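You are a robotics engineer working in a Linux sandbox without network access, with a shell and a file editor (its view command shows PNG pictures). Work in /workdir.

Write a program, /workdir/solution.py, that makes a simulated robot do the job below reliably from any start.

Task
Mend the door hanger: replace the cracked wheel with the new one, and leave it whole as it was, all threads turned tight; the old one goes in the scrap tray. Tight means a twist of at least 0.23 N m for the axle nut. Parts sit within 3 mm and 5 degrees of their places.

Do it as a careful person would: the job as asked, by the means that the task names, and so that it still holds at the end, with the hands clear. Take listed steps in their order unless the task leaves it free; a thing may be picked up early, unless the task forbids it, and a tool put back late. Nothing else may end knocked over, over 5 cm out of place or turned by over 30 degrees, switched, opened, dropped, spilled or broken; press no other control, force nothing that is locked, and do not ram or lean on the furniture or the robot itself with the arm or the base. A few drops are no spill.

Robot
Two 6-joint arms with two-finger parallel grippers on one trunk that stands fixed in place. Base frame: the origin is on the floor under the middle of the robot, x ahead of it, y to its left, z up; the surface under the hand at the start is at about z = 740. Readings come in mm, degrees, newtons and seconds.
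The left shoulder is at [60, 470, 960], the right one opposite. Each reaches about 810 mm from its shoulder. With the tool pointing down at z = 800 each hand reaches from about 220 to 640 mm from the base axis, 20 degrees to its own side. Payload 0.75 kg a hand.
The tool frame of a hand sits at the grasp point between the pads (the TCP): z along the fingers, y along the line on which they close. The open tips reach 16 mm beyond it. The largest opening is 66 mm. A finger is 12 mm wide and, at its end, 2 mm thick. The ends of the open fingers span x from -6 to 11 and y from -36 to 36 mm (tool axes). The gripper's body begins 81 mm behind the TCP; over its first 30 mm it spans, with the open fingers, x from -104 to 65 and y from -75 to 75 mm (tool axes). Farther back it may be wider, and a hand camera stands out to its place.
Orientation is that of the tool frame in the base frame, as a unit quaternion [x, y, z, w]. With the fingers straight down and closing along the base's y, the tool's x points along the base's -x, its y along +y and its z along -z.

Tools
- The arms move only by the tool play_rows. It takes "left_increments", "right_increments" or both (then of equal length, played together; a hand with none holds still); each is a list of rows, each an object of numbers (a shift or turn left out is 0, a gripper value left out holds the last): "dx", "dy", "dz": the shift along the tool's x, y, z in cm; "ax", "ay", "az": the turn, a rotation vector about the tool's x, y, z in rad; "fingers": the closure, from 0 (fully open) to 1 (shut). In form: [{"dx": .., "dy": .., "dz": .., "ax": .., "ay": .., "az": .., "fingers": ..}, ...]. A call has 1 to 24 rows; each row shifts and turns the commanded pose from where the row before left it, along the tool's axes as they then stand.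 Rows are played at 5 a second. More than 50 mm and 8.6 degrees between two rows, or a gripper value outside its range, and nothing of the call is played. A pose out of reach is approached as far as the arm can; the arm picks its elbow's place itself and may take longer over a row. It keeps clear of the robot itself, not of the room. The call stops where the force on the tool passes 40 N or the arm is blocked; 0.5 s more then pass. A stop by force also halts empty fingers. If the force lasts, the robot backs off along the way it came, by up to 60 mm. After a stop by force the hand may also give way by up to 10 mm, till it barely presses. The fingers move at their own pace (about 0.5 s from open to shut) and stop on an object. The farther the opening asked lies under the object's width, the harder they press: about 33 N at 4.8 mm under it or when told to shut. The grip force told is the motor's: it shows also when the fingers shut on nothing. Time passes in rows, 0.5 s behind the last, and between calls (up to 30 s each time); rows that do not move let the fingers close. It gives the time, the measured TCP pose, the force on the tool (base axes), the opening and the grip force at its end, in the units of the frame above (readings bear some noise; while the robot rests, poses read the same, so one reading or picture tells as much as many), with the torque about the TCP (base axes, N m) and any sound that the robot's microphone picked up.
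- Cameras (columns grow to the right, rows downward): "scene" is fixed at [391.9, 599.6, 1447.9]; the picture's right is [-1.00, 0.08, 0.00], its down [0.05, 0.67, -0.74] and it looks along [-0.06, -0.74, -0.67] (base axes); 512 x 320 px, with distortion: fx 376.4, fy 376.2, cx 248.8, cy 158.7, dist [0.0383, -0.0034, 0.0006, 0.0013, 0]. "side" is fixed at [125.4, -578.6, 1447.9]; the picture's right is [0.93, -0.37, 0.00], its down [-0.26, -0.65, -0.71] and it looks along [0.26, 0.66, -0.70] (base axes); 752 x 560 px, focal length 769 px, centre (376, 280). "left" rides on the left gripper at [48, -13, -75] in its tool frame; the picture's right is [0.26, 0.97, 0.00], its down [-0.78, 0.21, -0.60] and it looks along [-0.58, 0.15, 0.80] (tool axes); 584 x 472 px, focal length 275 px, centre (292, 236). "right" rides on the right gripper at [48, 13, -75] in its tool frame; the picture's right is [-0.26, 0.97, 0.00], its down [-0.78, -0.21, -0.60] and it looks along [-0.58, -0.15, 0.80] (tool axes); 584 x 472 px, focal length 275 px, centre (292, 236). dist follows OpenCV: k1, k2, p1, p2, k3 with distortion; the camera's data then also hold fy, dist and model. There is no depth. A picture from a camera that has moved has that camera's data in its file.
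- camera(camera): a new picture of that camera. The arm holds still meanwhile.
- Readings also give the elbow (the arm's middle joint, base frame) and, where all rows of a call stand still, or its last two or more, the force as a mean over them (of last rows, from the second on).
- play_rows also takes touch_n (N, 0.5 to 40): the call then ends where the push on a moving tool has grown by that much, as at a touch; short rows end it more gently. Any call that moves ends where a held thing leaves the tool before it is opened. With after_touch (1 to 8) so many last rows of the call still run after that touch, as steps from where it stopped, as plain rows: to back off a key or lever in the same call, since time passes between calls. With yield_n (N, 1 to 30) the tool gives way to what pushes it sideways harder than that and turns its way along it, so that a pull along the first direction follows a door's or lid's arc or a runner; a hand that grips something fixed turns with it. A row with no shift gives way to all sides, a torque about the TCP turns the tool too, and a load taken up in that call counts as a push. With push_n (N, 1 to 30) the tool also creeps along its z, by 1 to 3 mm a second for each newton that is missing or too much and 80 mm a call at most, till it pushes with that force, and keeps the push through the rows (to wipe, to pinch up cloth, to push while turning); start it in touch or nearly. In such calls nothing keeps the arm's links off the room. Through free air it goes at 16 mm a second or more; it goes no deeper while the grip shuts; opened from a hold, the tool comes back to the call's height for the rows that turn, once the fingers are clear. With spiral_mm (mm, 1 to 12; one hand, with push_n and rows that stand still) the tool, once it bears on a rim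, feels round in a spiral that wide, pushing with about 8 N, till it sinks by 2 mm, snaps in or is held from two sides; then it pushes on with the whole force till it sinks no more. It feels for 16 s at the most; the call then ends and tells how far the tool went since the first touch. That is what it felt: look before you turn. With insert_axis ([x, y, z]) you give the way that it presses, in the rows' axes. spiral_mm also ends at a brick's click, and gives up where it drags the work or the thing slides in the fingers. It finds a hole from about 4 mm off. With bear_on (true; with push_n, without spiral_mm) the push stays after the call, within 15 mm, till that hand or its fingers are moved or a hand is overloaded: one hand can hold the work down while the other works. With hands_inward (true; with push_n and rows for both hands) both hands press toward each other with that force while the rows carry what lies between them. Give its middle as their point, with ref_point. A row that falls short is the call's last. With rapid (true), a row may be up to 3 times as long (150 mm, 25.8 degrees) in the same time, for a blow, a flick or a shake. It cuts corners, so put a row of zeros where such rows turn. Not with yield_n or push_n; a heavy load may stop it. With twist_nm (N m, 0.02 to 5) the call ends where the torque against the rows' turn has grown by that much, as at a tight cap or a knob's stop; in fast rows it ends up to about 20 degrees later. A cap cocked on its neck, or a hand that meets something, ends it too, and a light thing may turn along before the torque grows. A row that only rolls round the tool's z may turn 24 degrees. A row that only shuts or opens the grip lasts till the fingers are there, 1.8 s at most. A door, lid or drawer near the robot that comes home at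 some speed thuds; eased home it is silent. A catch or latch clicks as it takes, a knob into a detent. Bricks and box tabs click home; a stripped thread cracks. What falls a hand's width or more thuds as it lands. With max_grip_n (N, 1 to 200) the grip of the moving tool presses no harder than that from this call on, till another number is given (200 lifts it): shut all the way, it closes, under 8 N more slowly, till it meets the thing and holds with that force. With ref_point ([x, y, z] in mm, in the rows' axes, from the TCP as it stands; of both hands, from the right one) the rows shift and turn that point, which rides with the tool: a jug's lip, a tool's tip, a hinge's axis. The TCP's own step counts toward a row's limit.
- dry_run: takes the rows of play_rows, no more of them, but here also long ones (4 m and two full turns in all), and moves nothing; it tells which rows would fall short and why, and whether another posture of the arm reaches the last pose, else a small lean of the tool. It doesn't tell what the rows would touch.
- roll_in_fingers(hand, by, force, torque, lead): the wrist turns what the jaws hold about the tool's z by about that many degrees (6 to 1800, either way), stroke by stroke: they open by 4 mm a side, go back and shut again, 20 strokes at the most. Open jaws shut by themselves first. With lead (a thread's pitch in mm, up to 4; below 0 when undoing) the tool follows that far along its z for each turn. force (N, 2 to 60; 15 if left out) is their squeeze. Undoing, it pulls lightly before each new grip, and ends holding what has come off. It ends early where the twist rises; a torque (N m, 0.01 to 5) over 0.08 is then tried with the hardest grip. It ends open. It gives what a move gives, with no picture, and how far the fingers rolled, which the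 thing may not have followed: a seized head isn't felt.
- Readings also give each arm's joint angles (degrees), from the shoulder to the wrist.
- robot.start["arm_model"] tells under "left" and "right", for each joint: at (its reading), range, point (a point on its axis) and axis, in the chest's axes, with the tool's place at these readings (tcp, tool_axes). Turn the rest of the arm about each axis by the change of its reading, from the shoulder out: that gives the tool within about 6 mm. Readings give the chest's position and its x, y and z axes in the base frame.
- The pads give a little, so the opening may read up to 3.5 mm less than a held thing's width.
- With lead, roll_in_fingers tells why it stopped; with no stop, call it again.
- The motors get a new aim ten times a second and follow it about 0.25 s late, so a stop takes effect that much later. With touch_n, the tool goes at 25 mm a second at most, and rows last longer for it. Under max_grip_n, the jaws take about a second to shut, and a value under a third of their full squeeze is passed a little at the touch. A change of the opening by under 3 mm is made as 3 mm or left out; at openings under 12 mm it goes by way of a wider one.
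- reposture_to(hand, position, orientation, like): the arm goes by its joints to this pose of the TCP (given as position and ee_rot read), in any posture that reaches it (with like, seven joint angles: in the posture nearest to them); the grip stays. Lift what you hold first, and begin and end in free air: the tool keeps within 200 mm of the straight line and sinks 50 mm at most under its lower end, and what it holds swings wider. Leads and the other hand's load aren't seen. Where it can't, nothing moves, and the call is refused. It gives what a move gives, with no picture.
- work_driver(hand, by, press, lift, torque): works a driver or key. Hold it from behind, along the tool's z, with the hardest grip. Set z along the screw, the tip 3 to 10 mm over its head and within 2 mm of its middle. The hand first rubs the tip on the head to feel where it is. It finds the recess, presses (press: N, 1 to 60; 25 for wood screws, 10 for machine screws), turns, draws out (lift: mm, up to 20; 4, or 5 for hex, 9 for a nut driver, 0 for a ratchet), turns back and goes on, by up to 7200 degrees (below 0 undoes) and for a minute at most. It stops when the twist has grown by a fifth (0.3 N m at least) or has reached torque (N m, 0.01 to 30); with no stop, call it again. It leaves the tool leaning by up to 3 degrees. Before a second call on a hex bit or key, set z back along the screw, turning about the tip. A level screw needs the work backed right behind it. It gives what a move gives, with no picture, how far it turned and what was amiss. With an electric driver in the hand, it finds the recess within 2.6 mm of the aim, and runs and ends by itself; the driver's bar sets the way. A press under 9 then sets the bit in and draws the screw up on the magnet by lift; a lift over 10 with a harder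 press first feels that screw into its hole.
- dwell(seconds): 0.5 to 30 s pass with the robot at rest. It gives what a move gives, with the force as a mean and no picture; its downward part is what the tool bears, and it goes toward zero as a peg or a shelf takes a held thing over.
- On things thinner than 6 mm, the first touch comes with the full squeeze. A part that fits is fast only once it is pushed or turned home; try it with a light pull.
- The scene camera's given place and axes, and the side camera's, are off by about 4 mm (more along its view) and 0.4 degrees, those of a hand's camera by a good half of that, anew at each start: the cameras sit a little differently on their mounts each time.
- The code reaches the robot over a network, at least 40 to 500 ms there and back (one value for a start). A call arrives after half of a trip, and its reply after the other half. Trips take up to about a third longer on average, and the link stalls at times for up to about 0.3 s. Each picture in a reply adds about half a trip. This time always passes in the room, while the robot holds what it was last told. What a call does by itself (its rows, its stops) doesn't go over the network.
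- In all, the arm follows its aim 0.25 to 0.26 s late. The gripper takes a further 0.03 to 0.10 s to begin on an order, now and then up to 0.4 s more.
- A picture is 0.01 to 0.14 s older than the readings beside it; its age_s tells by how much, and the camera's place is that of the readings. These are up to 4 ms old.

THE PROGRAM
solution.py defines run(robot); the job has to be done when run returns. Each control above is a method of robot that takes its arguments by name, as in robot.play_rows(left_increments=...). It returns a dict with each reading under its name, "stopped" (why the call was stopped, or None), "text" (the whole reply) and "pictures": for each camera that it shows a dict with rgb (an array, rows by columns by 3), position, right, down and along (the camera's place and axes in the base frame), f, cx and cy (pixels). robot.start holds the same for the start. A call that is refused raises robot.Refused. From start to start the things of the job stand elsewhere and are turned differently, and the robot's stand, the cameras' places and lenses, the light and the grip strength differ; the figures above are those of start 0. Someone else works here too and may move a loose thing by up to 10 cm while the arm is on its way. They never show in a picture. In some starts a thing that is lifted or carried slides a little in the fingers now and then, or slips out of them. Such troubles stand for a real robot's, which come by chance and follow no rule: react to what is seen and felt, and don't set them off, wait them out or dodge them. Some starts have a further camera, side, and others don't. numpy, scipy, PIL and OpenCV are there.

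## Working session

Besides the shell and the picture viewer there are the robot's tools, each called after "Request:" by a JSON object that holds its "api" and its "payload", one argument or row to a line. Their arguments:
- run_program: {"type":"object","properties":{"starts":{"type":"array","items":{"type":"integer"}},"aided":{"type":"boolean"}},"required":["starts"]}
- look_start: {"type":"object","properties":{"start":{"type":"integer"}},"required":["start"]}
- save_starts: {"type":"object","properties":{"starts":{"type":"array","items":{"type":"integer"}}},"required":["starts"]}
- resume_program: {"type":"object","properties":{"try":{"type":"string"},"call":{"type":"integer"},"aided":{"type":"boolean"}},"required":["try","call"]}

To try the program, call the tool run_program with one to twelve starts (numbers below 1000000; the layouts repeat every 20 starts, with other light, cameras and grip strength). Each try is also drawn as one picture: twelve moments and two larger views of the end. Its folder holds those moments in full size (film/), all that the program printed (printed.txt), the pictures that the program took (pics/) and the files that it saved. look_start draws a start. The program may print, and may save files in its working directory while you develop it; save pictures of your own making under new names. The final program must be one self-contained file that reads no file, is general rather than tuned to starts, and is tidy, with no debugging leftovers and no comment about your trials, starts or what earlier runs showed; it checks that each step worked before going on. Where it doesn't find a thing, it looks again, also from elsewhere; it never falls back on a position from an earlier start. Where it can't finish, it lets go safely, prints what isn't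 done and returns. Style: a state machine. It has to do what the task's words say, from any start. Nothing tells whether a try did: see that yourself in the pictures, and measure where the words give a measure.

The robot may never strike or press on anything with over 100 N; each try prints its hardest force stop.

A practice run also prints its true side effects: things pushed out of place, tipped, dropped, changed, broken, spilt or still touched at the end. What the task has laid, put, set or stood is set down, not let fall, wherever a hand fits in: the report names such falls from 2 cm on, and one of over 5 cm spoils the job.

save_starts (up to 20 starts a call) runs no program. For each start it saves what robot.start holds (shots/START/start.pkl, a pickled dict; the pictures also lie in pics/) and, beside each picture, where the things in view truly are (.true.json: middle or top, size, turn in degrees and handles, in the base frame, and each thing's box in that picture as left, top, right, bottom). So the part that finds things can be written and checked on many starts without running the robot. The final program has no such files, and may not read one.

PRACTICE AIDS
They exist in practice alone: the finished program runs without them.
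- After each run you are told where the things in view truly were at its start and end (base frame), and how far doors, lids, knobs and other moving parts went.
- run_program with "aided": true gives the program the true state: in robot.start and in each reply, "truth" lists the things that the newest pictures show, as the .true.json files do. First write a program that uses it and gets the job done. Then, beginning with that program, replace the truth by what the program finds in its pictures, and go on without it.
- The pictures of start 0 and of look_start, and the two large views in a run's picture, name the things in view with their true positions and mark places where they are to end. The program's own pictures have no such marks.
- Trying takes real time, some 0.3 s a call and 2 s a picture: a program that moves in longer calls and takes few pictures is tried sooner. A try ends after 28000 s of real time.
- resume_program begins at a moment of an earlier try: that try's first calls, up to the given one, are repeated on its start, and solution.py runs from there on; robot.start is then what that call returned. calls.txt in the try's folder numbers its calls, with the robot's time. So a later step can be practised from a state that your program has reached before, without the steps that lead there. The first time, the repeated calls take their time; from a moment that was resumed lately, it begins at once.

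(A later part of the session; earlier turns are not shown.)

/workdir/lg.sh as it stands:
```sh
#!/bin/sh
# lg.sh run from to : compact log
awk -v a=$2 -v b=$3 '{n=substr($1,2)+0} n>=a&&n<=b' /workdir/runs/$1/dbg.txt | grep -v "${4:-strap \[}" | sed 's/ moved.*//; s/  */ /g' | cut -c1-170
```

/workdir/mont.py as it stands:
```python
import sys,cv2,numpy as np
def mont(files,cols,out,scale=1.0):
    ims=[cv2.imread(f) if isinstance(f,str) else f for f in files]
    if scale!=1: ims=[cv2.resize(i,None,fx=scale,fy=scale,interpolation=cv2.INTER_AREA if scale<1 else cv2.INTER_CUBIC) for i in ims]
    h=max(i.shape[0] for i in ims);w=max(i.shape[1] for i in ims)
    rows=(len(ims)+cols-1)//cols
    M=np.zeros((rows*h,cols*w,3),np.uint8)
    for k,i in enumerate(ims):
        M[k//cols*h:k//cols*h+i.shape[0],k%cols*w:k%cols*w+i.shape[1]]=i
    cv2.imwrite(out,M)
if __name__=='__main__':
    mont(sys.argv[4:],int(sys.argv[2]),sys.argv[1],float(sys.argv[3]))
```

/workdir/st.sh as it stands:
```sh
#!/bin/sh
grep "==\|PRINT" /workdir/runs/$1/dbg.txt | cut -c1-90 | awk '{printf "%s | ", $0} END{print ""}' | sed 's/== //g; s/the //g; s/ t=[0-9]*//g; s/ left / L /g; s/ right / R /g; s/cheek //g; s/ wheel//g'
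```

Request:
{"api": "run_program", "payload": {
  "starts": [103,113,104,107,110,115,116,117,118,119,129,133],
  "aided": true
}}

```text
start 103: the program did not end by itself; ended at 95 s after 31 calls; force stops 0; side effects: none; picture: runs/032_start103/film.png
truly, at the start (base frame, mm): new wheel middle [416.0, -343.0, 751.0], turned -125.0 degrees; cheek plate middle [520.0, -127.0, 818.0], turned -90.0 degrees; axle nut middle [520.0, -95.0, 826.0], turned -90.0 degrees; axle nut middle [520.0, -159.0, 826.0], turned -90.0 degrees; cracked wheel middle [520.0, -95.0, 794.0], turned -90.0 degrees; scrap top [334.0, 152.0, 744.0], turned -71.0 degrees; scrap tray middle [334.0, 152.0, 754.0], turned -71.0 degrees; slide bar middle [385.0, -665.0, 748.0], turned -85.0 degrees; star knob middle [390.0, 299.0, 754.0], turned 0.0 degrees; thumb nut middle [317.0, 292.0, 749.0], turned 0.0 degrees; hanger strap middle [520.0, -43.0, 801.0], turned -90.0 degrees; brass liner middle [470.0, 309.0, 762.0], turned 0.0 degrees; combination spanner middle [417.0, -112.0, 757.0], turned -64.0 degrees; spanner rest middle [416.0, -113.0, 747.0], turned -64.0 degrees; drill bushing middle [530.0, 309.0, 763.0], turned 0.0 degrees; thick washer middle [320.0, 355.0, 744.0], turned 0.0 degrees
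truly, at the end (base frame, mm): new wheel middle [416.0, -343.0, 751.0], turned -125.0 degrees; brass collar middle [520.0, -95.0, 809.0], turned -90.0 degrees; cheek plate middle [520.0, -127.0, 818.0], turned -90.0 degrees; axle nut middle [520.0, -95.0, 826.0], turned -90.0 degrees; axle nut middle [520.0, -159.0, 826.0], turned -90.0 degrees; cracked wheel middle [520.0, -95.0, 794.0], turned -90.0 degrees; scrap top [334.0, 152.0, 744.0], turned -71.0 degrees; nylon liner middle [398.0, -420.0, 748.0], turned -115.0 degrees; bolt guide middle [530.0, -410.0, 751.0], turned -84.0 degrees; nylon liner middle [410.0, -495.0, 748.0], turned -75.0 degrees; bolt guide middle [540.0, -475.0, 751.0], turned -94.0 degrees; rubber buffer middle [340.0, -520.0, 749.0], turned 0.0 degrees; combination spanner middle [417.0, -112.0, 757.0], turned -64.0 degrees; spanner rest middle [416.0, -113.0, 747.0], turned -64.0 degrees; star knob middle [390.0, 379.0, 754.0], turned 0.0 degrees; thick washer middle [320.0, 355.0, 744.0], turned 0.0 degrees

start 113: the program ran to its end; ended at 1304 s after 611 calls; force stops 1, the hardest at 40 N; side effects: none; picture: runs/032_start113/film.png
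truly, at the start (base frame, mm): new wheel middle [442.0, -184.0, 751.0], turned -95.0 degrees; cheek plate middle [470.0, 23.0, 818.0], turned -90.0 degrees; axle nut middle [470.0, 55.0, 826.0], turned -90.0 degrees; axle nut middle [470.0, -9.0, 826.0], turned -90.0 degrees; cracked wheel middle [470.0, 55.0, 794.0], turned -90.0 degrees; scrap top [344.0, 332.0, 744.0], turned -91.0 degrees; combination spanner middle [315.0, 49.0, 757.0], turned -104.0 degrees; spanner rest middle [315.0, 49.0, 747.0], turned -104.0 degrees; hanger strap middle [470.0, 107.0, 801.0], turned -90.0 degrees; scrap tray middle [344.0, 332.0, 754.0], turned -91.0 degrees; nylon liner middle [348.0, -270.0, 748.0], turned -115.0 degrees; bolt guide middle [480.0, -260.0, 751.0], turned -84.0 degrees; leaflet middle [678.0, 32.0, 873.0], turned -86.0 degrees; star knob middle [340.0, 449.0, 754.0], turned 0.0 degrees; brass liner middle [420.0, 459.0, 762.0], turned 0.0 degrees; nylon liner middle [360.0, -345.0, 748.0], turned -75.0 degrees
truly, at the end (base frame, mm): new wheel middle [469.0, 55.0, 794.0], turned -95.0 degrees; cheek plate middle [469.0, 23.0, 818.0], turned 89.0 degrees; axle nut middle [469.0, 55.0, 826.0], turned 42.0 degrees; axle nut middle [469.0, -9.0, 826.0], turned -164.0 degrees; cracked wheel middle [349.0, 331.0, 755.0], turned -76.0 degrees; scrap top [344.0, 331.0, 744.0], turned -91.0 degrees; rubber buffer middle [290.0, -370.0, 749.0], turned 0.0 degrees; star knob middle [340.0, 449.0, 754.0], turned 0.0 degrees; nylon liner middle [360.0, -345.0, 748.0], turned -75.0 degrees; thumb nut middle [267.0, 442.0, 749.0], turned 0.0 degrees; scrap tray middle [344.0, 331.0, 754.0], turned -91.0 degrees; nylon liner middle [348.0, -270.0, 748.0], turned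 -115.0 degrees; brass liner middle [420.0, 459.0, 762.0], turned 0.0 degrees; star knob middle [340.0, 529.0, 754.0], turned 0.0 degrees; thick washer middle [270.0, 505.0, 744.0], turned 0.0 degrees; slide bar middle [335.0, -515.0, 748.0], turned -85.0 degrees
Setback in unscrew: stopped in row 10 (right hand): the force on the tool passed its limit at 40 N (the readings are from after the stop); the commanded pose is now the measured one
TEST: drag the cheek plate
TEST: drag the axle nut
TEST: drag the post's nut
The hanger is mended.
calls 612 pics 71 real 1511 wait 1370 undone 0

start 104: the program ran to its end; ended at 1472 s after 605 calls; force stops 0; side effects: none; picture: runs/032_start104/film.png
truly, at the start (base frame, mm): new wheel middle [575.0, 32.0, 751.0], turned 74.0 degrees; brass collar middle [470.0, -45.0, 809.0], turned -90.0 degrees; cheek plate middle [470.0, -77.0, 818.0], turned -90.0 degrees; axle nut middle [470.0, -45.0, 826.0], turned -90.0 degrees; axle nut middle [470.0, -109.0, 826.0], turned -90.0 degrees; cracked wheel middle [470.0, -45.0, 794.0], turned -90.0 degrees; scrap top [354.0, 218.0, 744.0], turned -66.0 degrees; combination spanner middle [341.0, -79.0, 757.0], turned -80.0 degrees; spanner rest middle [341.0, -79.0, 747.0], turned -80.0 degrees; hanger strap middle [470.0, 7.0, 801.0], turned -90.0 degrees; scrap tray middle [354.0, 218.0, 754.0], turned -66.0 degrees; star knob middle [340.0, 349.0, 754.0], turned 0.0 degrees; brass liner middle [420.0, 359.0, 762.0], turned 0.0 degrees; drill bushing middle [480.0, 359.0, 763.0], turned 0.0 degrees; thumb nut middle [267.0, 342.0, 749.0], turned 0.0 degrees; bolt guide middle [480.0, -360.0, 751.0], turned -84.0 degrees
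truly, at the end (base frame, mm): new wheel middle [471.0, -45.0, 794.0], turned 59.0 degrees; brass collar middle [471.0, -44.0, 809.0], turned -141.0 degrees; cheek plate middle [471.0, -77.0, 818.0], turned 90.0 degrees; axle nut middle [471.0, -45.0, 826.0], turned 136.0 degrees; axle nut middle [472.0, -109.0, 826.0], turned -176.0 degrees; cracked wheel middle [359.0, 217.0, 755.0], turned -156.0 degrees; scrap top [357.0, 217.0, 744.0], turned -66.0 degrees; star knob middle [340.0, 349.0, 754.0], turned 0.0 degrees; star knob middle [340.0, 429.0, 754.0], turned 0.0 degrees; thumb nut middle [267.0, 342.0, 749.0], turned 0.0 degrees; thick washer middle [270.0, 405.0, 744.0], turned 0.0 degrees; brass liner middle [420.0, 359.0, 762.0], turned 0.0 degrees; nylon liner middle [348.0, -370.0, 748.0], turned -115.0 degrees; brass liner middle [420.0, 421.0, 762.0], turned 0.0 degrees; rubber buffer middle [290.0, -470.0, 749.0], turned 0.0 degrees; nylon liner middle [360.0, -445.0, 748.0], turned -75.0 degrees
TEST: drag the new wheel
TEST: drag the collar
TEST: drag the cheek plate
The hanger is mended.
calls 606 pics 66 real 1666 wait 1401 undone 0

start 107: the program ran to its end; ended at 1053 s after 489 calls; force stops 0; side effects: none; picture: runs/032_start107/film.png
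truly, at the start (base frame, mm): new wheel middle [400.0, -324.0, 751.0], turned -95.0 degrees; brass collar middle [470.0, -145.0, 809.0], turned -90.0 degrees; cheek plate middle [470.0, -177.0, 818.0], turned -90.0 degrees; axle nut middle [470.0, -145.0, 826.0], turned -90.0 degrees; axle nut middle [470.0, -209.0, 826.0], turned -90.0 degrees; cracked wheel middle [470.0, -145.0, 794.0], turned -90.0 degrees; scrap top [338.0, 113.0, 744.0], turned -107.0 degrees; scrap tray middle [338.0, 113.0, 754.0], turned -107.0 degrees; hanger strap middle [470.0, -93.0, 801.0], turned -90.0 degrees; star knob middle [340.0, 249.0, 754.0], turned 0.0 degrees; combination spanner middle [360.0, -154.0, 757.0], turned -71.0 degrees; brass liner middle [420.0, 259.0, 762.0], turned 0.0 degrees; thumb nut middle [267.0, 242.0, 749.0], turned 0.0 degrees; spanner rest middle [360.0, -154.0, 747.0], turned -71.0 degrees; drill bushing middle [480.0, 259.0, 763.0], turned 0.0 degrees; leaflet middle [653.0, -26.0, 873.0], turned -93.0 degrees
truly, at the end (base frame, mm): new wheel middle [470.0, -145.0, 794.0], turned -93.0 degrees; brass collar middle [470.0, -145.0, 809.0], turned -81.0 degrees; cheek plate middle [470.0, -176.0, 818.0], turned 90.0 degrees; axle nut middle [470.0, -145.0, 826.0], turned -166.0 degrees; axle nut middle [470.0, -209.0, 826.0], turned -104.0 degrees; cracked wheel middle [340.0, 115.0, 755.0], turned 60.0 degrees; scrap top [338.0, 113.0, 744.0], turned -107.0 degrees; star knob middle [340.0, 329.0, 754.0], turned 0.0 degrees; keeper bar middle [305.0, 445.0, 751.0], turned -78.0 degrees; thick washer middle [270.0, 365.0, 744.0], turned 0.0 degrees; brass liner middle [420.0, 321.0, 762.0], turned 0.0 degrees; thick washer middle [270.0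, 305.0, 744.0], turned 0.0 degrees; nylon liner middle [348.0, -470.0, 748.0], turned -115.0 degrees; star knob middle [340.0, 249.0, 754.0], turned 0.0 degrees; thumb nut middle [267.0, 242.0, 749.0], turned 0.0 degrees; brass liner middle [420.0, 259.0, 762.0], turned 0.0 degrees
TEST: drag the cheek plate
The hanger is mended.
calls 490 pics 58 real 1304 wait 1174 undone 0

start 110: the program ran to its end; ended at 1957 s after 856 calls; force stops 2, the hardest at 40 N; side effects: dj liner1 was pushed out of place; picture: runs/032_start110/film.png
truly, at the start (base frame, mm): new wheel middle [290.0, -376.0, 751.0], turned 120.0 degrees; cheek plate middle [470.0, -177.0, 818.0], turned -90.0 degrees; axle nut middle [470.0, -145.0, 826.0], turned -90.0 degrees; axle nut middle [470.0, -209.0, 826.0], turned -90.0 degrees; cracked wheel middle [470.0, -145.0, 794.0], turned -90.0 degrees; scrap top [333.0, 82.0, 744.0], turned -81.0 degrees; scrap tray middle [333.0, 82.0, 754.0], turned -81.0 degrees; star knob middle [340.0, 249.0, 754.0], turned 0.0 degrees; brass liner middle [420.0, 259.0, 762.0], turned 0.0 degrees; thumb nut middle [267.0, 242.0, 749.0], turned 0.0 degrees; drill bushing middle [480.0, 259.0, 763.0], turned 0.0 degrees; combination spanner middle [305.0, -188.0, 757.0], turned -103.0 degrees; brass liner middle [420.0, 321.0, 762.0], turned 0.0 degrees; star knob middle [340.0, 329.0, 754.0], turned 0.0 degrees; spanner rest middle [305.0, -188.0, 747.0], turned -103.0 degrees; thick washer middle [270.0, 305.0, 744.0], turned 0.0 degrees
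truly, at the end (base frame, mm): new wheel middle [470.0, -146.0, 794.0], turned 121.0 degrees; brass collar middle [401.0, -230.0, 752.0], turned 89.0 degrees; cheek plate middle [407.0, -341.0, 744.0], turned -90.0 degrees; axle nut middle [388.0, -107.0, 744.0], turned -30.0 degrees; axle nut middle [471.0, -285.0, 744.0], turned -30.0 degrees; cracked wheel middle [333.0, 86.0, 755.0], turned 45.0 degrees; scrap top [333.0, 82.0, 744.0], turned -81.0 degrees; star knob middle [340.0, 329.0, 754.0], turned 0.0 degrees; keeper bar middle [305.0, 445.0, 751.0], turned -78.0 degrees; thick washer middle [270.0, 365.0, 744.0], turned 0.0 degrees; thick washer middle [270.0, 305.0, 744.0], turned 0.0 degrees; star knob middle [340.0, 249.0, 754.0], turned 0.0 degrees; nylon liner middle [348.0, -470.0, 748.0], turned -115.0 degrees; thumb nut middle [267.0, 242.0, 749.0], turned 0.0 degrees; combination spanner middle [305.0, -188.0, 757.0], turned -103.0 degrees; nylon liner middle [360.0, -545.0, 748.0], turned -75.0 degrees
TEST: drag the new wheel
TEST: drag the collar
Setback in search: the collar is not to be seen
Setback in set_down: something is in the way under the collar
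Setback in set_down: something is in the way under the collar
Setback in set_down: something is in the way under the collar
Setback in fit: the collar does not go onto the studs
Setback in fit: the collar sticks above its seat
Setback in recover: stopped in row 6 (right hand): the force on the tool passed its limit at 40 N (the readings are from after the stop); the commanded pose is now the measured one
Setback in carry: stopped in row 3 (right hand): the force on the tool passed its limit at 40 N (the readings are from after the stop); the commanded pose is now the measured one
Setback in fit: the collar does not go onto the studs
Setback in fit: the collar does not go onto the studs
Not done: the collar is not in its place; the cheek plate is not in its place; the axle nut is not in its place; the post's nut is not in its place; the axle nut is not turned tight; the post's nut is not turned tight
calls 857 pics 149 real 2177 wait 1755 undone 6

start 115: the program ran to its end; ended at 1406 s after 466 calls; force stops 0; side effects: hr wheel is still touched; picture: runs/032_start115/film.png
truly, at the start (base frame, mm): new wheel middle [472.0, -284.0, 751.0], turned 120.0 degrees; brass collar middle [520.0, -95.0, 809.0], turned -90.0 degrees; cheek plate middle [520.0, -127.0, 818.0], turned -90.0 degrees; axle nut middle [520.0, -95.0, 826.0], turned -90.0 degrees; axle nut middle [520.0, -159.0, 826.0], turned -90.0 degrees; cracked wheel middle [520.0, -95.0, 794.0], turned -90.0 degrees; scrap top [364.0, 123.0, 744.0], turned -115.0 degrees; combination spanner middle [316.0, -76.0, 757.0], turned -82.0 degrees; spanner rest middle [316.0, -76.0, 747.0], turned -82.0 degrees; scrap tray middle [364.0, 123.0, 754.0], turned -115.0 degrees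; hanger strap middle [520.0, -43.0, 801.0], turned -90.0 degrees; thumb nut middle [317.0, 292.0, 749.0], turned 0.0 degrees; star knob middle [390.0, 299.0, 754.0], turned 0.0 degrees; brass liner middle [470.0, 309.0, 762.0], turned 0.0 degrees; thick washer middle [320.0, 355.0, 744.0], turned 0.0 degrees; drill bushing middle [530.0, 309.0, 763.0], turned 0.0 degrees
truly, at the end (base frame, mm): brass collar middle [519.0, -95.0, 779.0], turned -90.0 degrees; new wheel middle [290.0, -372.0, 1027.0], turned 105.0 degrees; brass collar middle [433.0, -151.0, 744.0], turned -90.0 degrees; cheek plate middle [370.0, -256.0, 744.0], turned -90.0 degrees; axle nut middle [437.0, -94.0, 744.0], turned -30.0 degrees; axle nut middle [529.0, -235.0, 744.0], turned -30.0 degrees; cracked wheel middle [364.0, 124.0, 755.0], turned -88.0 degrees; scrap top [364.0, 123.0, 744.0], turned -114.0 degrees; star knob middle [390.0, 379.0, 754.0], turned 0.0 degrees; thick washer middle [320.0, 355.0, 744.0], turned 0.0 degrees; thick washer middle [320.0, 415.0, 744.0], turned 0.0 degrees; thumb nut middle [317.0, 292.0, 749.0], turned 0.0 degrees; star knob middle [390.0, 299.0, 754.0], turned 0.0 degrees; keeper bar middle [355.0, 495.0, 751.0], turned -78.0 degrees; nylon liner middle [398.0, -420.0, 748.0], turned -115.0 degrees; brass liner middle [470.0, 371.0, 762.0], turned 0.0 degrees
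TEST: drag the new wheel
Setback in search: the new wheel is not to be seen
Setback in search: the new wheel is not to be seen
Setback in search: the new wheel is not to be seen
Setback in search: the new wheel is not to be seen
Not done: the new wheel is not in its place; the collar is not in its place; the cheek plate is not in its place; the axle nut is not in its place; the post's nut is not in its place; the axle nut is not turned tight; the post's nut is not turned tight
calls 467 pics 115 real 1900 wait 1369 undone 7

start 116: the program ran to its end; ended at 1506 s after 643 calls; force stops 1, the hardest at 40 N; side effects: none; picture: runs/032_start116/film.png
truly, at the start (base frame, mm): new wheel middle [382.0, -321.0, 751.0], turned 97.0 degrees; cheek plate middle [520.0, -127.0, 818.0], turned -90.0 degrees; axle nut middle [520.0, -95.0, 826.0], turned -90.0 degrees; axle nut middle [520.0, -159.0, 826.0], turned -90.0 degrees; cracked wheel middle [520.0, -95.0, 794.0], turned -90.0 degrees; scrap top [348.0, 114.0, 744.0], turned -87.0 degrees; scrap tray middle [348.0, 114.0, 754.0], turned -87.0 degrees; combination spanner middle [359.0, -90.0, 757.0], turned -86.0 degrees; spanner rest middle [358.0, -90.0, 747.0], turned -86.0 degrees; hanger strap middle [520.0, -43.0, 801.0], turned -90.0 degrees; thumb nut middle [317.0, 292.0, 749.0], turned 0.0 degrees; star knob middle [390.0, 299.0, 754.0], turned 0.0 degrees; brass liner middle [470.0, 309.0, 762.0], turned 0.0 degrees; nylon liner middle [398.0, -420.0, 748.0], turned -115.0 degrees; drill bushing middle [530.0, 309.0, 763.0], turned 0.0 degrees; thick washer middle [320.0, 355.0, 744.0], turned 0.0 degrees
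truly, at the end (base frame, mm): new wheel middle [519.0, -95.0, 794.0], turned 63.0 degrees; cheek plate middle [518.0, -127.0, 818.0], turned -91.0 degrees; axle nut middle [519.0, -95.0, 826.0], turned 16.0 degrees; axle nut middle [518.0, -159.0, 826.0], turned -103.0 degrees; cracked wheel middle [348.0, 117.0, 755.0], turned -60.0 degrees; scrap top [348.0, 114.0, 744.0], turned -87.0 degrees; star knob middle [390.0, 379.0, 754.0], turned 0.0 degrees; thick washer middle [320.0, 355.0, 744.0], turned 0.0 degrees; thick washer middle [320.0, 415.0, 744.0], turned 0.0 degrees; thumb nut middle [317.0, 292.0, 749.0], turned 0.0 degrees; star knob middle [390.0, 299.0, 754.0], turned 0.0 degrees; keeper bar middle [355.0, 495.0, 751.0], turned -78.0 degrees; nylon liner middle [398.0, -420.0, 748.0], turned -115.0 degrees; brass liner middle [470.0, 371.0, 762.0], turned 0.0 degrees; brass liner middle [470.0, 309.0, 762.0], turned 0.0 degrees; rubber buffer middle [340.0, -520.0, 749.0], turned 0.0 degrees
TEST: drag the collar
Setback in drag: stopped in row 6 (right hand): the force on the tool passed its limit at 40 N (the readings are from after the stop); the commanded pose is now the measured one
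Setback in search: the collar is not to be seen
TEST: drag the cheek plate
TEST: drag the axle nut
The hanger is mended.
calls 644 pics 97 real 1727 wait 1501 undone 0

start 117: the program ran to its end; ended at 1925 s after 671 calls; force stops 0; side effects: none; picture: runs/032_start117/film.png
truly, at the start (base frame, mm): new wheel middle [379.0, -395.0, 751.0], turned -42.0 degrees; cheek plate middle [470.0, -177.0, 818.0], turned -90.0 degrees; axle nut middle [470.0, -145.0, 826.0], turned -90.0 degrees; axle nut middle [470.0, -209.0, 826.0], turned -90.0 degrees; cracked wheel middle [470.0, -145.0, 794.0], turned -90.0 degrees; scrap top [400.0, 140.0, 744.0], turned -62.0 degrees; combination spanner middle [353.0, -180.0, 757.0], turned -65.0 degrees; scrap tray middle [400.0, 140.0, 754.0], turned -62.0 degrees; spanner rest middle [353.0, -180.0, 747.0], turned -65.0 degrees; star knob middle [340.0, 249.0, 754.0], turned 0.0 degrees; hanger strap middle [470.0, -93.0, 801.0], turned -90.0 degrees; brass liner middle [420.0, 259.0, 762.0], turned 0.0 degrees; thumb nut middle [267.0, 242.0, 749.0], turned 0.0 degrees; drill bushing middle [480.0, 259.0, 763.0], turned 0.0 degrees; brass liner middle [420.0, 321.0, 762.0], turned 0.0 degrees; star knob middle [340.0, 329.0, 754.0], turned 0.0 degrees
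truly, at the end (base frame, mm): new wheel middle [470.0, -146.0, 794.0], turned -49.0 degrees; cheek plate middle [469.0, -178.0, 818.0], turned -90.0 degrees; axle nut middle [476.0, -135.0, 831.0], turned 49.0 degrees; axle nut middle [473.0, -285.0, 744.0], turned -30.0 degrees; cracked wheel middle [400.0, 139.0, 755.0], turned -6.0 degrees; scrap top [400.0, 140.0, 744.0], turned -62.0 degrees; combination spanner middle [347.0, -182.0, 757.0], turned -65.0 degrees; spanner rest middle [353.0, -180.0, 747.0], turned -65.0 degrees; hanger strap middle [470.0, -93.0, 801.0], turned -90.0 degrees; star knob middle [340.0, 329.0, 754.0], turned 0.0 degrees; keeper bar middle [305.0, 445.0, 751.0], turned -78.0 degrees; thick washer middle [270.0, 365.0, 744.0], turned 0.0 degrees; scrap tray middle [400.0, 140.0, 754.0], turned -62.0 degrees; brass liner middle [420.0, 321.0, 762.0], turned 0.0 degrees; thick washer middle [270.0, 305.0, 744.0], turned 0.0 degrees; star knob middle [340.0, 249.0, 754.0], turned 0.0 degrees
TEST: drag the new wheel
Setback in pick: the fingers did not close on the cheek plate
Setback in pick: the arm has no posture for a place
^^^^
KeyboardInterrupt: calls

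calls 672 pics 171 real 1907 wait 1453 undone 4

start 118: the program ran to its end; ended at 1297 s after 589 calls; force stops 0; side effects: none; picture: runs/032_start118/film.png
truly, at the start (base frame, mm): new wheel middle [471.0, -339.0, 751.0], turned 75.0 degrees; cheek plate middle [520.0, -127.0, 818.0], turned -90.0 degrees; axle nut middle [520.0, -95.0, 826.0], turned -90.0 degrees; axle nut middle [520.0, -159.0, 826.0], turned -90.0 degrees; cracked wheel middle [520.0, -95.0, 794.0], turned -90.0 degrees; scrap top [393.0, 175.0, 744.0], turned -97.0 degrees; combination spanner middle [387.0, -103.0, 757.0], turned -63.0 degrees; spanner rest middle [387.0, -103.0, 747.0], turned -63.0 degrees; hanger strap middle [520.0, -43.0, 801.0], turned -90.0 degrees; scrap tray middle [393.0, 175.0, 754.0], turned -97.0 degrees; thumb nut middle [317.0, 292.0, 749.0], turned 0.0 degrees; star knob middle [390.0, 299.0, 754.0], turned 0.0 degrees; nylon liner middle [398.0, -420.0, 748.0], turned -115.0 degrees; thick washer middle [320.0, 355.0, 744.0], turned 0.0 degrees; brass liner middle [470.0, 309.0, 762.0], turned 0.0 degrees; star knob middle [390.0, 379.0, 754.0], turned 0.0 degrees
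truly, at the end (base frame, mm): new wheel middle [521.0, -94.0, 794.0], turned -50.0 degrees; cheek plate middle [521.0, -127.0, 818.0], turned 90.0 degrees; axle nut middle [521.0, -95.0, 826.0], turned 77.0 degrees; axle nut middle [522.0, -159.0, 826.0], turned 139.0 degrees; cracked wheel middle [394.0, 175.0, 755.0], turned -40.0 degrees; scrap top [394.0, 175.0, 744.0], turned -97.0 degrees; star knob middle [390.0, 379.0, 754.0], turned 0.0 degrees; thick washer middle [320.0, 355.0, 744.0], turned 0.0 degrees; thick washer middle [320.0, 415.0, 744.0], turned 0.0 degrees; thumb nut middle [317.0, 292.0, 749.0], turned 0.0 degrees; star knob middle [390.0, 299.0, 754.0], turned 0.0 degrees; nylon liner middle [398.0, -420.0, 748.0], turned -115.0 degrees; keeper bar middle [355.0, 495.0, 751.0], turned -78.0 degrees; brass liner middle [470.0, 371.0, 762.0], turned 0.0 degrees; rubber buffer middle [340.0, -520.0, 749.0], turned 0.0 degrees; brass liner middle [470.0, 309.0, 762.0], turned 0.0 degrees
TEST: drag the new wheel
TEST: drag the cheek plate
The hanger is mended.
calls 590 pics 62 real 1439 wait 1195 undone 0

start 119: the program ran to its end; ended at 1540 s after 484 calls; force stops 0; side effects: hr outer is still touched; picture: runs/032_start119/film.png
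truly, at the start (base frame, mm): new wheel middle [417.0, -257.0, 751.0], turned -170.0 degrees; brass collar middle [470.0, -45.0, 809.0], turned -90.0 degrees; cheek plate middle [470.0, -77.0, 818.0], turned -90.0 degrees; axle nut middle [470.0, -45.0, 826.0], turned -90.0 degrees; axle nut middle [470.0, -109.0, 826.0], turned -90.0 degrees; cracked wheel middle [470.0, -45.0, 794.0], turned -90.0 degrees; scrap top [325.0, 168.0, 744.0], turned -89.0 degrees; scrap tray middle [325.0, 168.0, 754.0], turned -89.0 degrees; combination spanner middle [337.0, -20.0, 757.0], turned -121.0 degrees; hanger strap middle [470.0, 7.0, 801.0], turned -90.0 degrees; spanner rest middle [337.0, -20.0, 747.0], turned -121.0 degrees; star knob middle [340.0, 349.0, 754.0], turned 0.0 degrees; thumb nut middle [267.0, 342.0, 749.0], turned 0.0 degrees; brass liner middle [420.0, 359.0, 762.0], turned 0.0 degrees; drill bushing middle [480.0, 359.0, 763.0], turned 0.0 degrees; leaflet middle [637.0, 13.0, 873.0], turned -95.0 degrees
truly, at the end (base frame, mm): new wheel middle [472.0, -45.0, 794.0], turned 75.0 degrees; brass collar middle [158.0, -310.0, 837.0], turned 48.0 degrees; cheek plate middle [322.0, -196.0, 744.0], turned -90.0 degrees; axle nut middle [386.0, -104.0, 744.0], turned -30.0 degrees; axle nut middle [463.0, -184.0, 744.0], turned -30.0 degrees; cracked wheel middle [326.0, 169.0, 755.0], turned 134.0 degrees; scrap top [327.0, 170.0, 744.0], turned -89.0 degrees; star knob middle [340.0, 349.0, 754.0], turned 0.0 degrees; star knob middle [340.0, 429.0, 754.0], turned 0.0 degrees; thumb nut middle [267.0, 342.0, 749.0], turned 0.0 degrees; nylon liner middle [348.0, -370.0, 748.0], turned -115.0 degrees; thick washer middle [270.0, 405.0, 744.0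], turned 0.0 degrees; rubber buffer middle [290.0, -470.0, 749.0], turned 0.0 degrees; brass liner middle [420.0, 359.0, 762.0], turned 0.0 degrees; nylon liner middle [360.0, -445.0, 748.0], turned -75.0 degrees; thick washer middle [270.0, 465.0, 744.0], turned 0.0 degrees
TEST: drag the new wheel
TEST: drag the collar
Setback in search: the collar is not to be seen
Setback in search: the collar is not to be seen
Setback in search: the collar is not to be seen
Setback in search: the collar is not to be seen
Not done: the collar is not in its place; the cheek plate is not in its place; the axle nut is not in its place; the post's nut is not in its place; the axle nut is not turned tight; the post's nut is not turned tight
calls 485 pics 120 real 1830 wait 1506 undone 6

start 129: the program ran to its end; ended at 1080 s after 509 calls; force stops 0; side effects: none; picture: runs/032_start129/film.png
truly, at the start (base frame, mm): new wheel middle [501.0, -270.0, 751.0], turned 102.0 degrees; cheek plate middle [520.0, -127.0, 818.0], turned -90.0 degrees; axle nut middle [520.0, -95.0, 826.0], turned -90.0 degrees; axle nut middle [520.0, -159.0, 826.0], turned -90.0 degrees; cracked wheel middle [520.0, -95.0, 794.0], turned -90.0 degrees; scrap top [331.0, 118.0, 744.0], turned -95.0 degrees; scrap tray middle [331.0, 118.0, 754.0], turned -95.0 degrees; combination spanner middle [351.0, -87.0, 757.0], turned -115.0 degrees; spanner rest middle [351.0, -87.0, 747.0], turned -115.0 degrees; thumb nut middle [317.0, 292.0, 749.0], turned 0.0 degrees; hanger strap middle [520.0, -43.0, 801.0], turned -90.0 degrees; star knob middle [390.0, 299.0, 754.0], turned 0.0 degrees; nylon liner middle [398.0, -420.0, 748.0], turned -115.0 degrees; thick washer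 middle [320.0, 355.0, 744.0], turned 0.0 degrees; brass liner middle [470.0, 309.0, 762.0], turned 0.0 degrees; bolt guide middle [530.0, -410.0, 751.0], turned -84.0 degrees
truly, at the end (base frame, mm): new wheel middle [521.0, -95.0, 794.0], turned -127.0 degrees; brass collar middle [521.0, -95.0, 809.0], turned -71.0 degrees; cheek plate middle [521.0, -128.0, 818.0], turned -89.0 degrees; axle nut middle [521.0, -95.0, 826.0], turned -163.0 degrees; axle nut middle [521.0, -159.0, 826.0], turned 77.0 degrees; cracked wheel middle [327.0, 123.0, 755.0], turned -31.0 degrees; scrap top [330.0, 120.0, 744.0], turned -95.0 degrees; star knob middle [390.0, 379.0, 754.0], turned 0.0 degrees; thick washer middle [320.0, 355.0, 744.0], turned 0.0 degrees; thick washer middle [320.0, 415.0, 744.0], turned 0.0 degrees; thumb nut middle [317.0, 292.0, 749.0], turned 0.0 degrees; star knob middle [390.0, 299.0, 754.0], turned 0.0 degrees; nylon liner middle [398.0, -420.0, 748.0], turned -115.0 degrees; keeper bar middle [355.0, 495.0, 751.0], turned -78.0 degrees; rubber buffer middle [340.0, -520.0, 749.0], turned 0.0 degrees; brass liner middle [470.0, 371.0, 762.0], turned 0.0 degrees
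The hanger is mended.
calls 510 pics 61 real 1264 wait 1011 undone 0

start 133: the program ran to its end; ended at 2466 s after 1028 calls; force stops 0; side effects: none; picture: runs/032_start133/film.png
truly, at the start (base frame, mm): new wheel middle [442.0, -184.0, 751.0], turned -95.0 degrees; cheek plate middle [470.0, 23.0, 818.0], turned -90.0 degrees; axle nut middle [470.0, 55.0, 826.0], turned -90.0 degrees; axle nut middle [470.0, -9.0, 826.0], turned -90.0 degrees; cracked wheel middle [470.0, 55.0, 794.0], turned -90.0 degrees; scrap top [344.0, 332.0, 744.0], turned -91.0 degrees; drill bushing middle [480.0, 459.0, 763.0], turned 0.0 degrees; brass liner middle [420.0, 459.0, 762.0], turned 0.0 degrees; stop pin middle [540.0, 459.0, 772.0], turned 0.0 degrees; drill bushing middle [480.0, 521.0, 763.0], turned 0.0 degrees; brass liner middle [420.0, 521.0, 762.0], turned 0.0 degrees; star knob middle [340.0, 449.0, 754.0], turned 0.0 degrees; bushing holder middle [480.0, 490.0, 752.0], turned -90.0 degrees; stop pin middle [540.0, 521.0, 772.0], turned 0.0 degrees; scrap tray middle [344.0, 332.0, 754.0], turned -91.0 degrees; combination spanner middle [315.0, 49.0, 757.0], turned -104.0 degrees
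truly, at the end (base frame, mm): new wheel middle [469.0, 55.0, 794.0], turned -81.0 degrees; cheek plate middle [468.0, 22.0, 818.0], turned -91.0 degrees; axle nut middle [469.0, 55.0, 826.0], turned 26.0 degrees; axle nut middle [468.0, -9.0, 826.0], turned 60.0 degrees; cracked wheel middle [347.0, 326.0, 755.0], turned 80.0 degrees; scrap top [346.0, 328.0, 744.0], turned -92.0 degrees; rubber buffer middle [290.0, -370.0, 749.0], turned 0.0 degrees; star knob middle [340.0, 449.0, 754.0], turned 0.0 degrees; thumb nut middle [267.0, 442.0, 749.0], turned 0.0 degrees; scrap tray middle [346.0, 328.0, 754.0], turned -92.0 degrees; nylon liner middle [360.0, -345.0, 748.0], turned -75.0 degrees; brass liner middle [420.0, 459.0, 762.0], turned 0.0 degrees; nylon liner middle [348.0, -270.0, 748.0], turned -115.0 degrees; star knob middle [340.0, 529.0, 754.0], turned 0.0 degrees; thick washer middle [270.0, 505.0, 744.0], turned 0.0 degrees; slide bar middle [335.0, -515.0, 748.0], turned -85.0 degrees
Setback in carry: stopped in row 8 (left hand): the held thing left the tool; the commanded pose is now the measured one
Setback in search: the cheek plate is not to be seen
TEST: drag the cheek plate
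Setback in screw: stopped in row 7 (left hand): the held thing left the tool; the commanded pose is now the measured one
TEST: drag the post's nut
Setback in carry: stopped in row 4 (left hand): the held thing left the tool; the commanded pose is now the measured one
The hanger is mended.
calls 1029 pics 147 real 2411 wait 1992 undone 0
```

```bash
cd /workdir; ls runs | tail -15 | tr '\n' ' '; ls runs/032_start103 runs/031* 2>&1 | head -30; cat runs/032_start103/printed.txt | tail; tail -5 runs/032_start103/calls.txt | cut -c1-200; free -m; nproc; dmesg 2>/dev/null | tail -3; cat /sys/fs/cgroup/memory.max /sys/fs/cgroup/memory.events /sys/fs/cgroup/memory.peak 2>/dev/null; df -h /workdir
```

```text
030_start112 030_start113 030_start114 032_start103 032_start104 032_start107 032_start110 032_start113 032_start115 032_start116 032_start117 032_start118 032_start119 032_start129 032_start133 ls: cannot access 'runs/031*': No such file or directory
runs/032_start103:
calls.txt
film
film.png
pics
printed.txt
snaps.pkl
solution.py
27 76.7 s camera
28 81.9 s play_rows
29 82.0 s camera
30 94.7 s play_rows
31 94.8 s camera
               total        used        free      shared  buff/cache   available
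Mem:            3987         364        3403          13         447        3623
Swap:              0           0           0
2
Filesystem      Size  Used Avail Use% Mounted on
/dev/vda        252G  4.2G   77G   6% /
```

```bash
cd /workdir; ./st.sh 032_start117 | cut -c1200-5000
```

```text
ate | [320] recover plate seat R | [320] pick plate seat R | [323] search plate seat R | [328] pick plate seat R | [336] carry plate seat R | [339] fit plate seat R | [344] confirm plate seat R | [347] pick axle nut seat R | [355] carry axle nut seat R | [364] fit axle nut seat R | [371] confirm axle nut seat R | [374] search axle nut seat R | [454] pick axle nut seat R | [454] drag axle nut seat R | [461] search axle nut seat R | [547] pick axle nut seat R | [547] drag axle nut seat R | [556] search axle nut seat R | [642] pick axle nut seat R | [642] PRINT Setback in pick: arm has no posture for a place | [642] recover axle nut bench R | [643] drag axle nut bench R | [649] search axle nut bench R | [671] PRINT ^^^^ | [671] PRINT calls 672 pics 171 real 1907 wait 1453 undone 4 | 
```

```bash
cd /workdir; ./lg.sh 032_start117 312 321; ./lg.sh 032_start117 347 384; ./lg.sh 032_start117 450 463; cat pics.py
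```

```text
[312] fly right [-150.13 152.97 62.67] yaw -90.07 lean 0.76 slack 60.21 at [-147.78 151.81 62.48]
[313] learn right pic 44 res [ 0.23 0.24 -0.32]
[313] track cheek plate pic [44] share 0.93 merit 1.05 [-149.64 155.49 3.97] tilt 0.95 yaw 0.16 ERR [0.35 0.49 0.07] 0
[313] grasp seat 0.03 ('right', array([-149.86, 152.23, 17.68]), -90, 1) 0.4s
[314] go [-149.86 152.23 62.48] miss [-0.32 0.67 1.11 0.23 0.01 0.12] F [ 9.17 16.97 -3.91] w 47.1
[315] go [-150.05 152.23 29.28] miss [ 1.29 -0.89 -1.57 0.14 -0.07 0.1 ] F [1.84 2.24 4.02] w 47.1
[316] go [-149.86 152.23 17.68] miss [ 0.98 -0.87 -0.03 -0.21 -0.02 0.13] F [0.48 2.6 4.1 ] w 47.1
[319] settled 3 [ 0.13 -0.12 -0.58 0.07 0.23 0.14]
[320] grip 0 0.0 16.9
[320] PRINT Setback in pick: the fingers did not close on the cheek plate
[320] == recover the cheek plate seat right t=961
[320] == pick the cheek plate seat right t=961
[320] grasp seat 0.03 ('right', array([-149.86, 152.23, 17.68]), -90, 1) 0.5s
[321] go [-149.84 152.52 41.77] miss [-1.44 -0.25 1.67 0.03 0.01 -0.15] F [ 2.49 5.15 -6.4 ] w 0.0
[347] learn right pic 50 res [-0. -0.1 0.01]
[347] track cheek plate pic [50] share 0.98 merit 0.61 [ 2.06 -32.47 78.59] tilt 0.68 yaw 0.61 ERR [ 0.06 -0.47 0.69] 0
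[347] == pick the axle nut seat right t=1026
[347] grasp seat 0.07 ('right', array([-80.15, 68.1 , 17.45]), -60, 0) 0.2s
[348] fly right [-80.15 68.1 62.45] yaw -60.45 lean 0.34 slack 93.91 at [-78.25 68.18 62.15]
[349] learn right pic 51 res [-0.63 -0.09 0.18]
[349] track axle nut pic [51] share 0.9 merit 1.14 [-82.19 70.57 4.01] tilt 0.29 yaw 179.87 ERR [-0.19 -0.43 0.01] 0
[349] grasp seat 0.05 ('right', array([-80.62, 67.7 , 17.51]), -60, 0) 0.3s
[350] go [-80.62 67.7 62.16] miss [-0.63 -2. -0.61 0.08 0.29 -0.04] F [ 8.84 10.42 -4.97] w 27.8
[351] go [-80.67 67.67 29.51] miss [ 1.55 -0.48 -1.78 -0.03 0.01 0.02] F [1.49 2.17 3.75] w 27.8
[352] go [-80.62 67.7 17.51] miss [-0.91 0.7 0.84 -0.06 0.02 0.04] F [-7.46 -8.32 4.24] w 27.8
[353] settled 1 [-0.21 -0.39 0.75 -0.37 -0.17 -0.13]
[354] grip 0 16.2 21.7
[355] go [-80.77 68.01 35.91] miss [-1.04 -0.81 -1.87 -0.09 0.19 -0.07] F [ 0.28 0.55 -7.19] w 16.2
[355] == carry the axle nut seat right t=1041
[356] go [-79.73 68.81 45.98] miss [-1.25 -1.6 -3.07 -0.43 0.37 -0.04] F [ 6.97 8.93 -5.74] w 16.2
[357] fly right [ 4.54 -0.29 127.9 ] yaw 0.66 lean 0.45 slack 69.86 at [ 3.11 0.32 123.38]
[358] learn right pic 52 res [-0.07 -0.14 -0.08]
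[358] track axle nut pic [52] share 0.85 merit 0.35 [ -0.04 0.21 110.82] tilt 1.15 yaw -119.24 ERR [-0.04 -0.79 -0.18] 1
[359] fly right [ 2.74 2.21 127.62] yaw 60.55 lean 0.22 slack 70.48 at [ 1.47 0.68 125.9 ]
[360] learn right pic 53 res [-0.13 -0.06 0.36]
[360] track axle nut pic [53] share 0.92 merit 0.41 [ -0.01 -1.84 113.22] tilt 0.29 yaw -59.39 ERR [-0.01 -0.84 0.22] 0
[361] fly right [ -0.4 2.32 127.67] yaw 120.61 lean 0.47 slack 73.52 at [ -0.07 1.66 124.07]
[362] learn right pic 54 res [ 0.41 -0.02 0.24]
[362] track axle nut pic [54] share 0.8 merit 0.19 [ 1.46 -0.98 111.57] tilt 0.36 yaw 0.79 ERR [ 0.46 0.02 -0.43] 0
[363] fly right [ -1.63 -0.54 127.53] yaw -179.48 lean 0.52 slack 76.64 at [ -1.89 -0.17 127.22]
[364] learn right pic 55 res [ 0.33 -0.22 -0.15]
[364] track axle nut pic [55] share 0.92 merit 0.41 [ 1.07 -0.26 114.69] tilt 0.3 yaw 60.3 ERR [ 0.07 -0.26 -0.31] 0
[364] == fit the axle nut seat right t=1070
[365] go [ -1.22 -0.24 112.56] miss [ 2.69 1.53 2.22 0.27 -0.21 -0.18] F [1.44 1.59 4.02] w 16.2
[368] settled 3 [-0.2 -0.43 2.02 0.25 -0.24 0.3 ]
[369] go [ -1.22 -0.24 105.56] miss [-0.37 -0.51 -2.02 0.06 -0.01 0.3 ] F [11.41 9.88 1.6 ] w 16.2
[370] go [ 2.25 2.55 103.56] miss [-2.56 -2.21 -9.33 -0.96 0.99 -0.53] F [0.45 0.9 2.24] w 16.2
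[371] grip 27.3 27.3 0.1
[371] == confirm the axle nut seat right t=1091
[372] go [ 5.03 4.91 130.3 ] miss [-1.64 -0.73 0.02 0.1 0.14 -0.08] F [ 0.21 0.36 -6.69] w 27.3
[373] fly right [ 5.03 4.91 157.98] yaw 81.04 lean 1.29 slack 65.03 at [ 4.02 5.51 158.93]
[374] learn right pic 56 res [0.11 0.27 0. ]
[374] track axle nut pic [56] share 0.28 merit -0.11 [ 0.21 0.64 96.1 ] tilt 0.42 yaw -36.96 ERR [-10.79 -9.36 5.1 ] 90
[374] track axle nut pic [56] share 0.36 merit -0.08 [-0. 0.8 96.34] tilt 3.62 yaw -26.59 ERR [-11. -9.2 5.34] 90
[374] == search the axle nut seat right t=1097
[375] fly right [ 0.21 -0.19 170. ] yaw 180.0 lean 0.0 slack 64.5 at [ -0.27 -1.16 166.64]
[376] learn right pic 57 res [ 0.17 -0.12 -0.09]
[376] spot axle nut pic [56, 57] share 0.76 merit 0.59 [-134.38 14.48 26.62] tilt 68.82 yaw -179.01 ERR [-145.38 4.48 -64.38] 90
[377] fly right [-134.38 14.48 97.43] yaw 180.0 lean 0.0 slack 163.97 at [-134.28 14.2 96.68]
[378] track axle nut pic [58] share 0.65 merit 0.57 [-135.12 14.28 27.2 ] tilt 71.17 yaw -174.76 ERR [-146.12 4.28 -63.8 ] 90
[380] fly right [ 0.21 -0.19 170. ] yaw -40.0 lean 0.0 slack 64.49 at [ -0.99 0.08 170.71]
[381] learn right pic 59 res [ 0.06 0.02 -0.13]
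[381] spot axle nut pic [57, 58, 59] share 0.47 merit 0.81 [-115.22 -39.15 21.22] tilt 37.04 yaw 1.95 ERR [-126.22 -49.15 -69.78] 90
[382] fly right [-115.22 -39.15 92.03] yaw -40.0 lean 0.0 slack 191.55 at [-113.91 -40.16 92.58]
[383] learn right pic 60 res [-0.2 -0.31 -0.13]
[383] track axle nut pic [60] share 0.44 merit 0.41 [-116.14 -39.57 20.7 ] tilt 42.94 yaw 2.62 ERR [-127.14 -49.57 -70.3 ] 90
[383] track axle nut pic [60] share 0.47 merit 0.44 [-116.83 -39.85 19.69] tilt 49.04 yaw 9.03 ERR [-127.83 -49.85 -71.31] 90
[384] fly right [ 0.21 -0.19 170. ] yaw 80.0 lean 0.0 slack 64.36 at [ -0.77 0.13 171.78]
[450] fly right [-94.92 -94.97 85.17] yaw 80.0 lean 0.0 slack 213.39 at [-95.5 -99.02 83.81]
[451] learn right pic 87 res [ 0.01 -0.09 0.09]
[451] track axle nut pic [87] share 0.49 merit 0.44 [-94.37 -93.51 15.11] tilt 67.56 yaw 1.53 ERR [-97.37 46.49 11.11] 0
[451] track axle nut pic [87] share 0.5 merit 0.52 [-95.07 -92.8 15.41] tilt 51.9 yaw -6.69 ERR [-98.07 47.2 11.41] 0
[453] fly right [ 157.52 -206.76 235.63] yaw -140.52 lean 12.0 slack 31.42 at [ 158.85 -203.73 234.59]
[454] learn right pic 88 res [0.1 0.26 0. ]
[454] spot axle nut pic [86, 87, 88] share 0.47 merit 0.35 [-92.75 -91.07 7.41] tilt 26.7 yaw 160.68 ERR [-95.75 48.93 3.41] 0
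[454] == pick the axle nut seat right t=1345
[454] grasp seat inf None 0.1s
[454] grasp bench inf None 0.3s
[454] == drag the axle nut seat right t=1346
[455] fly right [ 5.07 5.59 160.45] yaw -120.0 lean 0.0 slack 59.79 at [ 6.58 3.94 159.57]
[456] learn right pic 89 res [-0.04 0.09 -0.15]
[456] track axle nut pic [89] share 0.9 merit 0.41 [11.36 9.79 91.28] tilt 89.41 yaw 47.84 ERR [ 0.36 -0.21 0.28] 90
[457] go [ 5.24 5.71 159.58] miss [ 0.44 -0.25 -1.39 0.17 0.05 0.16] F [-6.75 -5.92 -3.18] w 0.0
[458] go [ 5.24 5.71 123.93] miss [ 1.08 0.37 -1. 0.01 -0.04 -0.23] F [0.82 1.08 4.28] w 0.0
[459] settled 1 [-0.23 -0.42 -0.33 -0.22 0.38 0.12]
[460] go [ 5.24 5.71 113.93] miss [-0.92 -0.76 -0.87 -0.21 0.25 0.1 ] F [1.51 1.47 4.48] w 0.0
[461] go [-83.4 21.34 113.93] miss [ 2.74 5.94 12.54 1.61 -1.18 -0.3 ] F [11.13 10.92 -3.43] w 0.0
[461] == search the axle nut seat right t=1362
from lib import *
run=sys.argv[1];os.system('python3 mont.py v/m.png %s %s '%(sys.argv[2],sys.argv[3])+' '.join(picfile(run,int(n)) for n in sys.argv[4:]))
```

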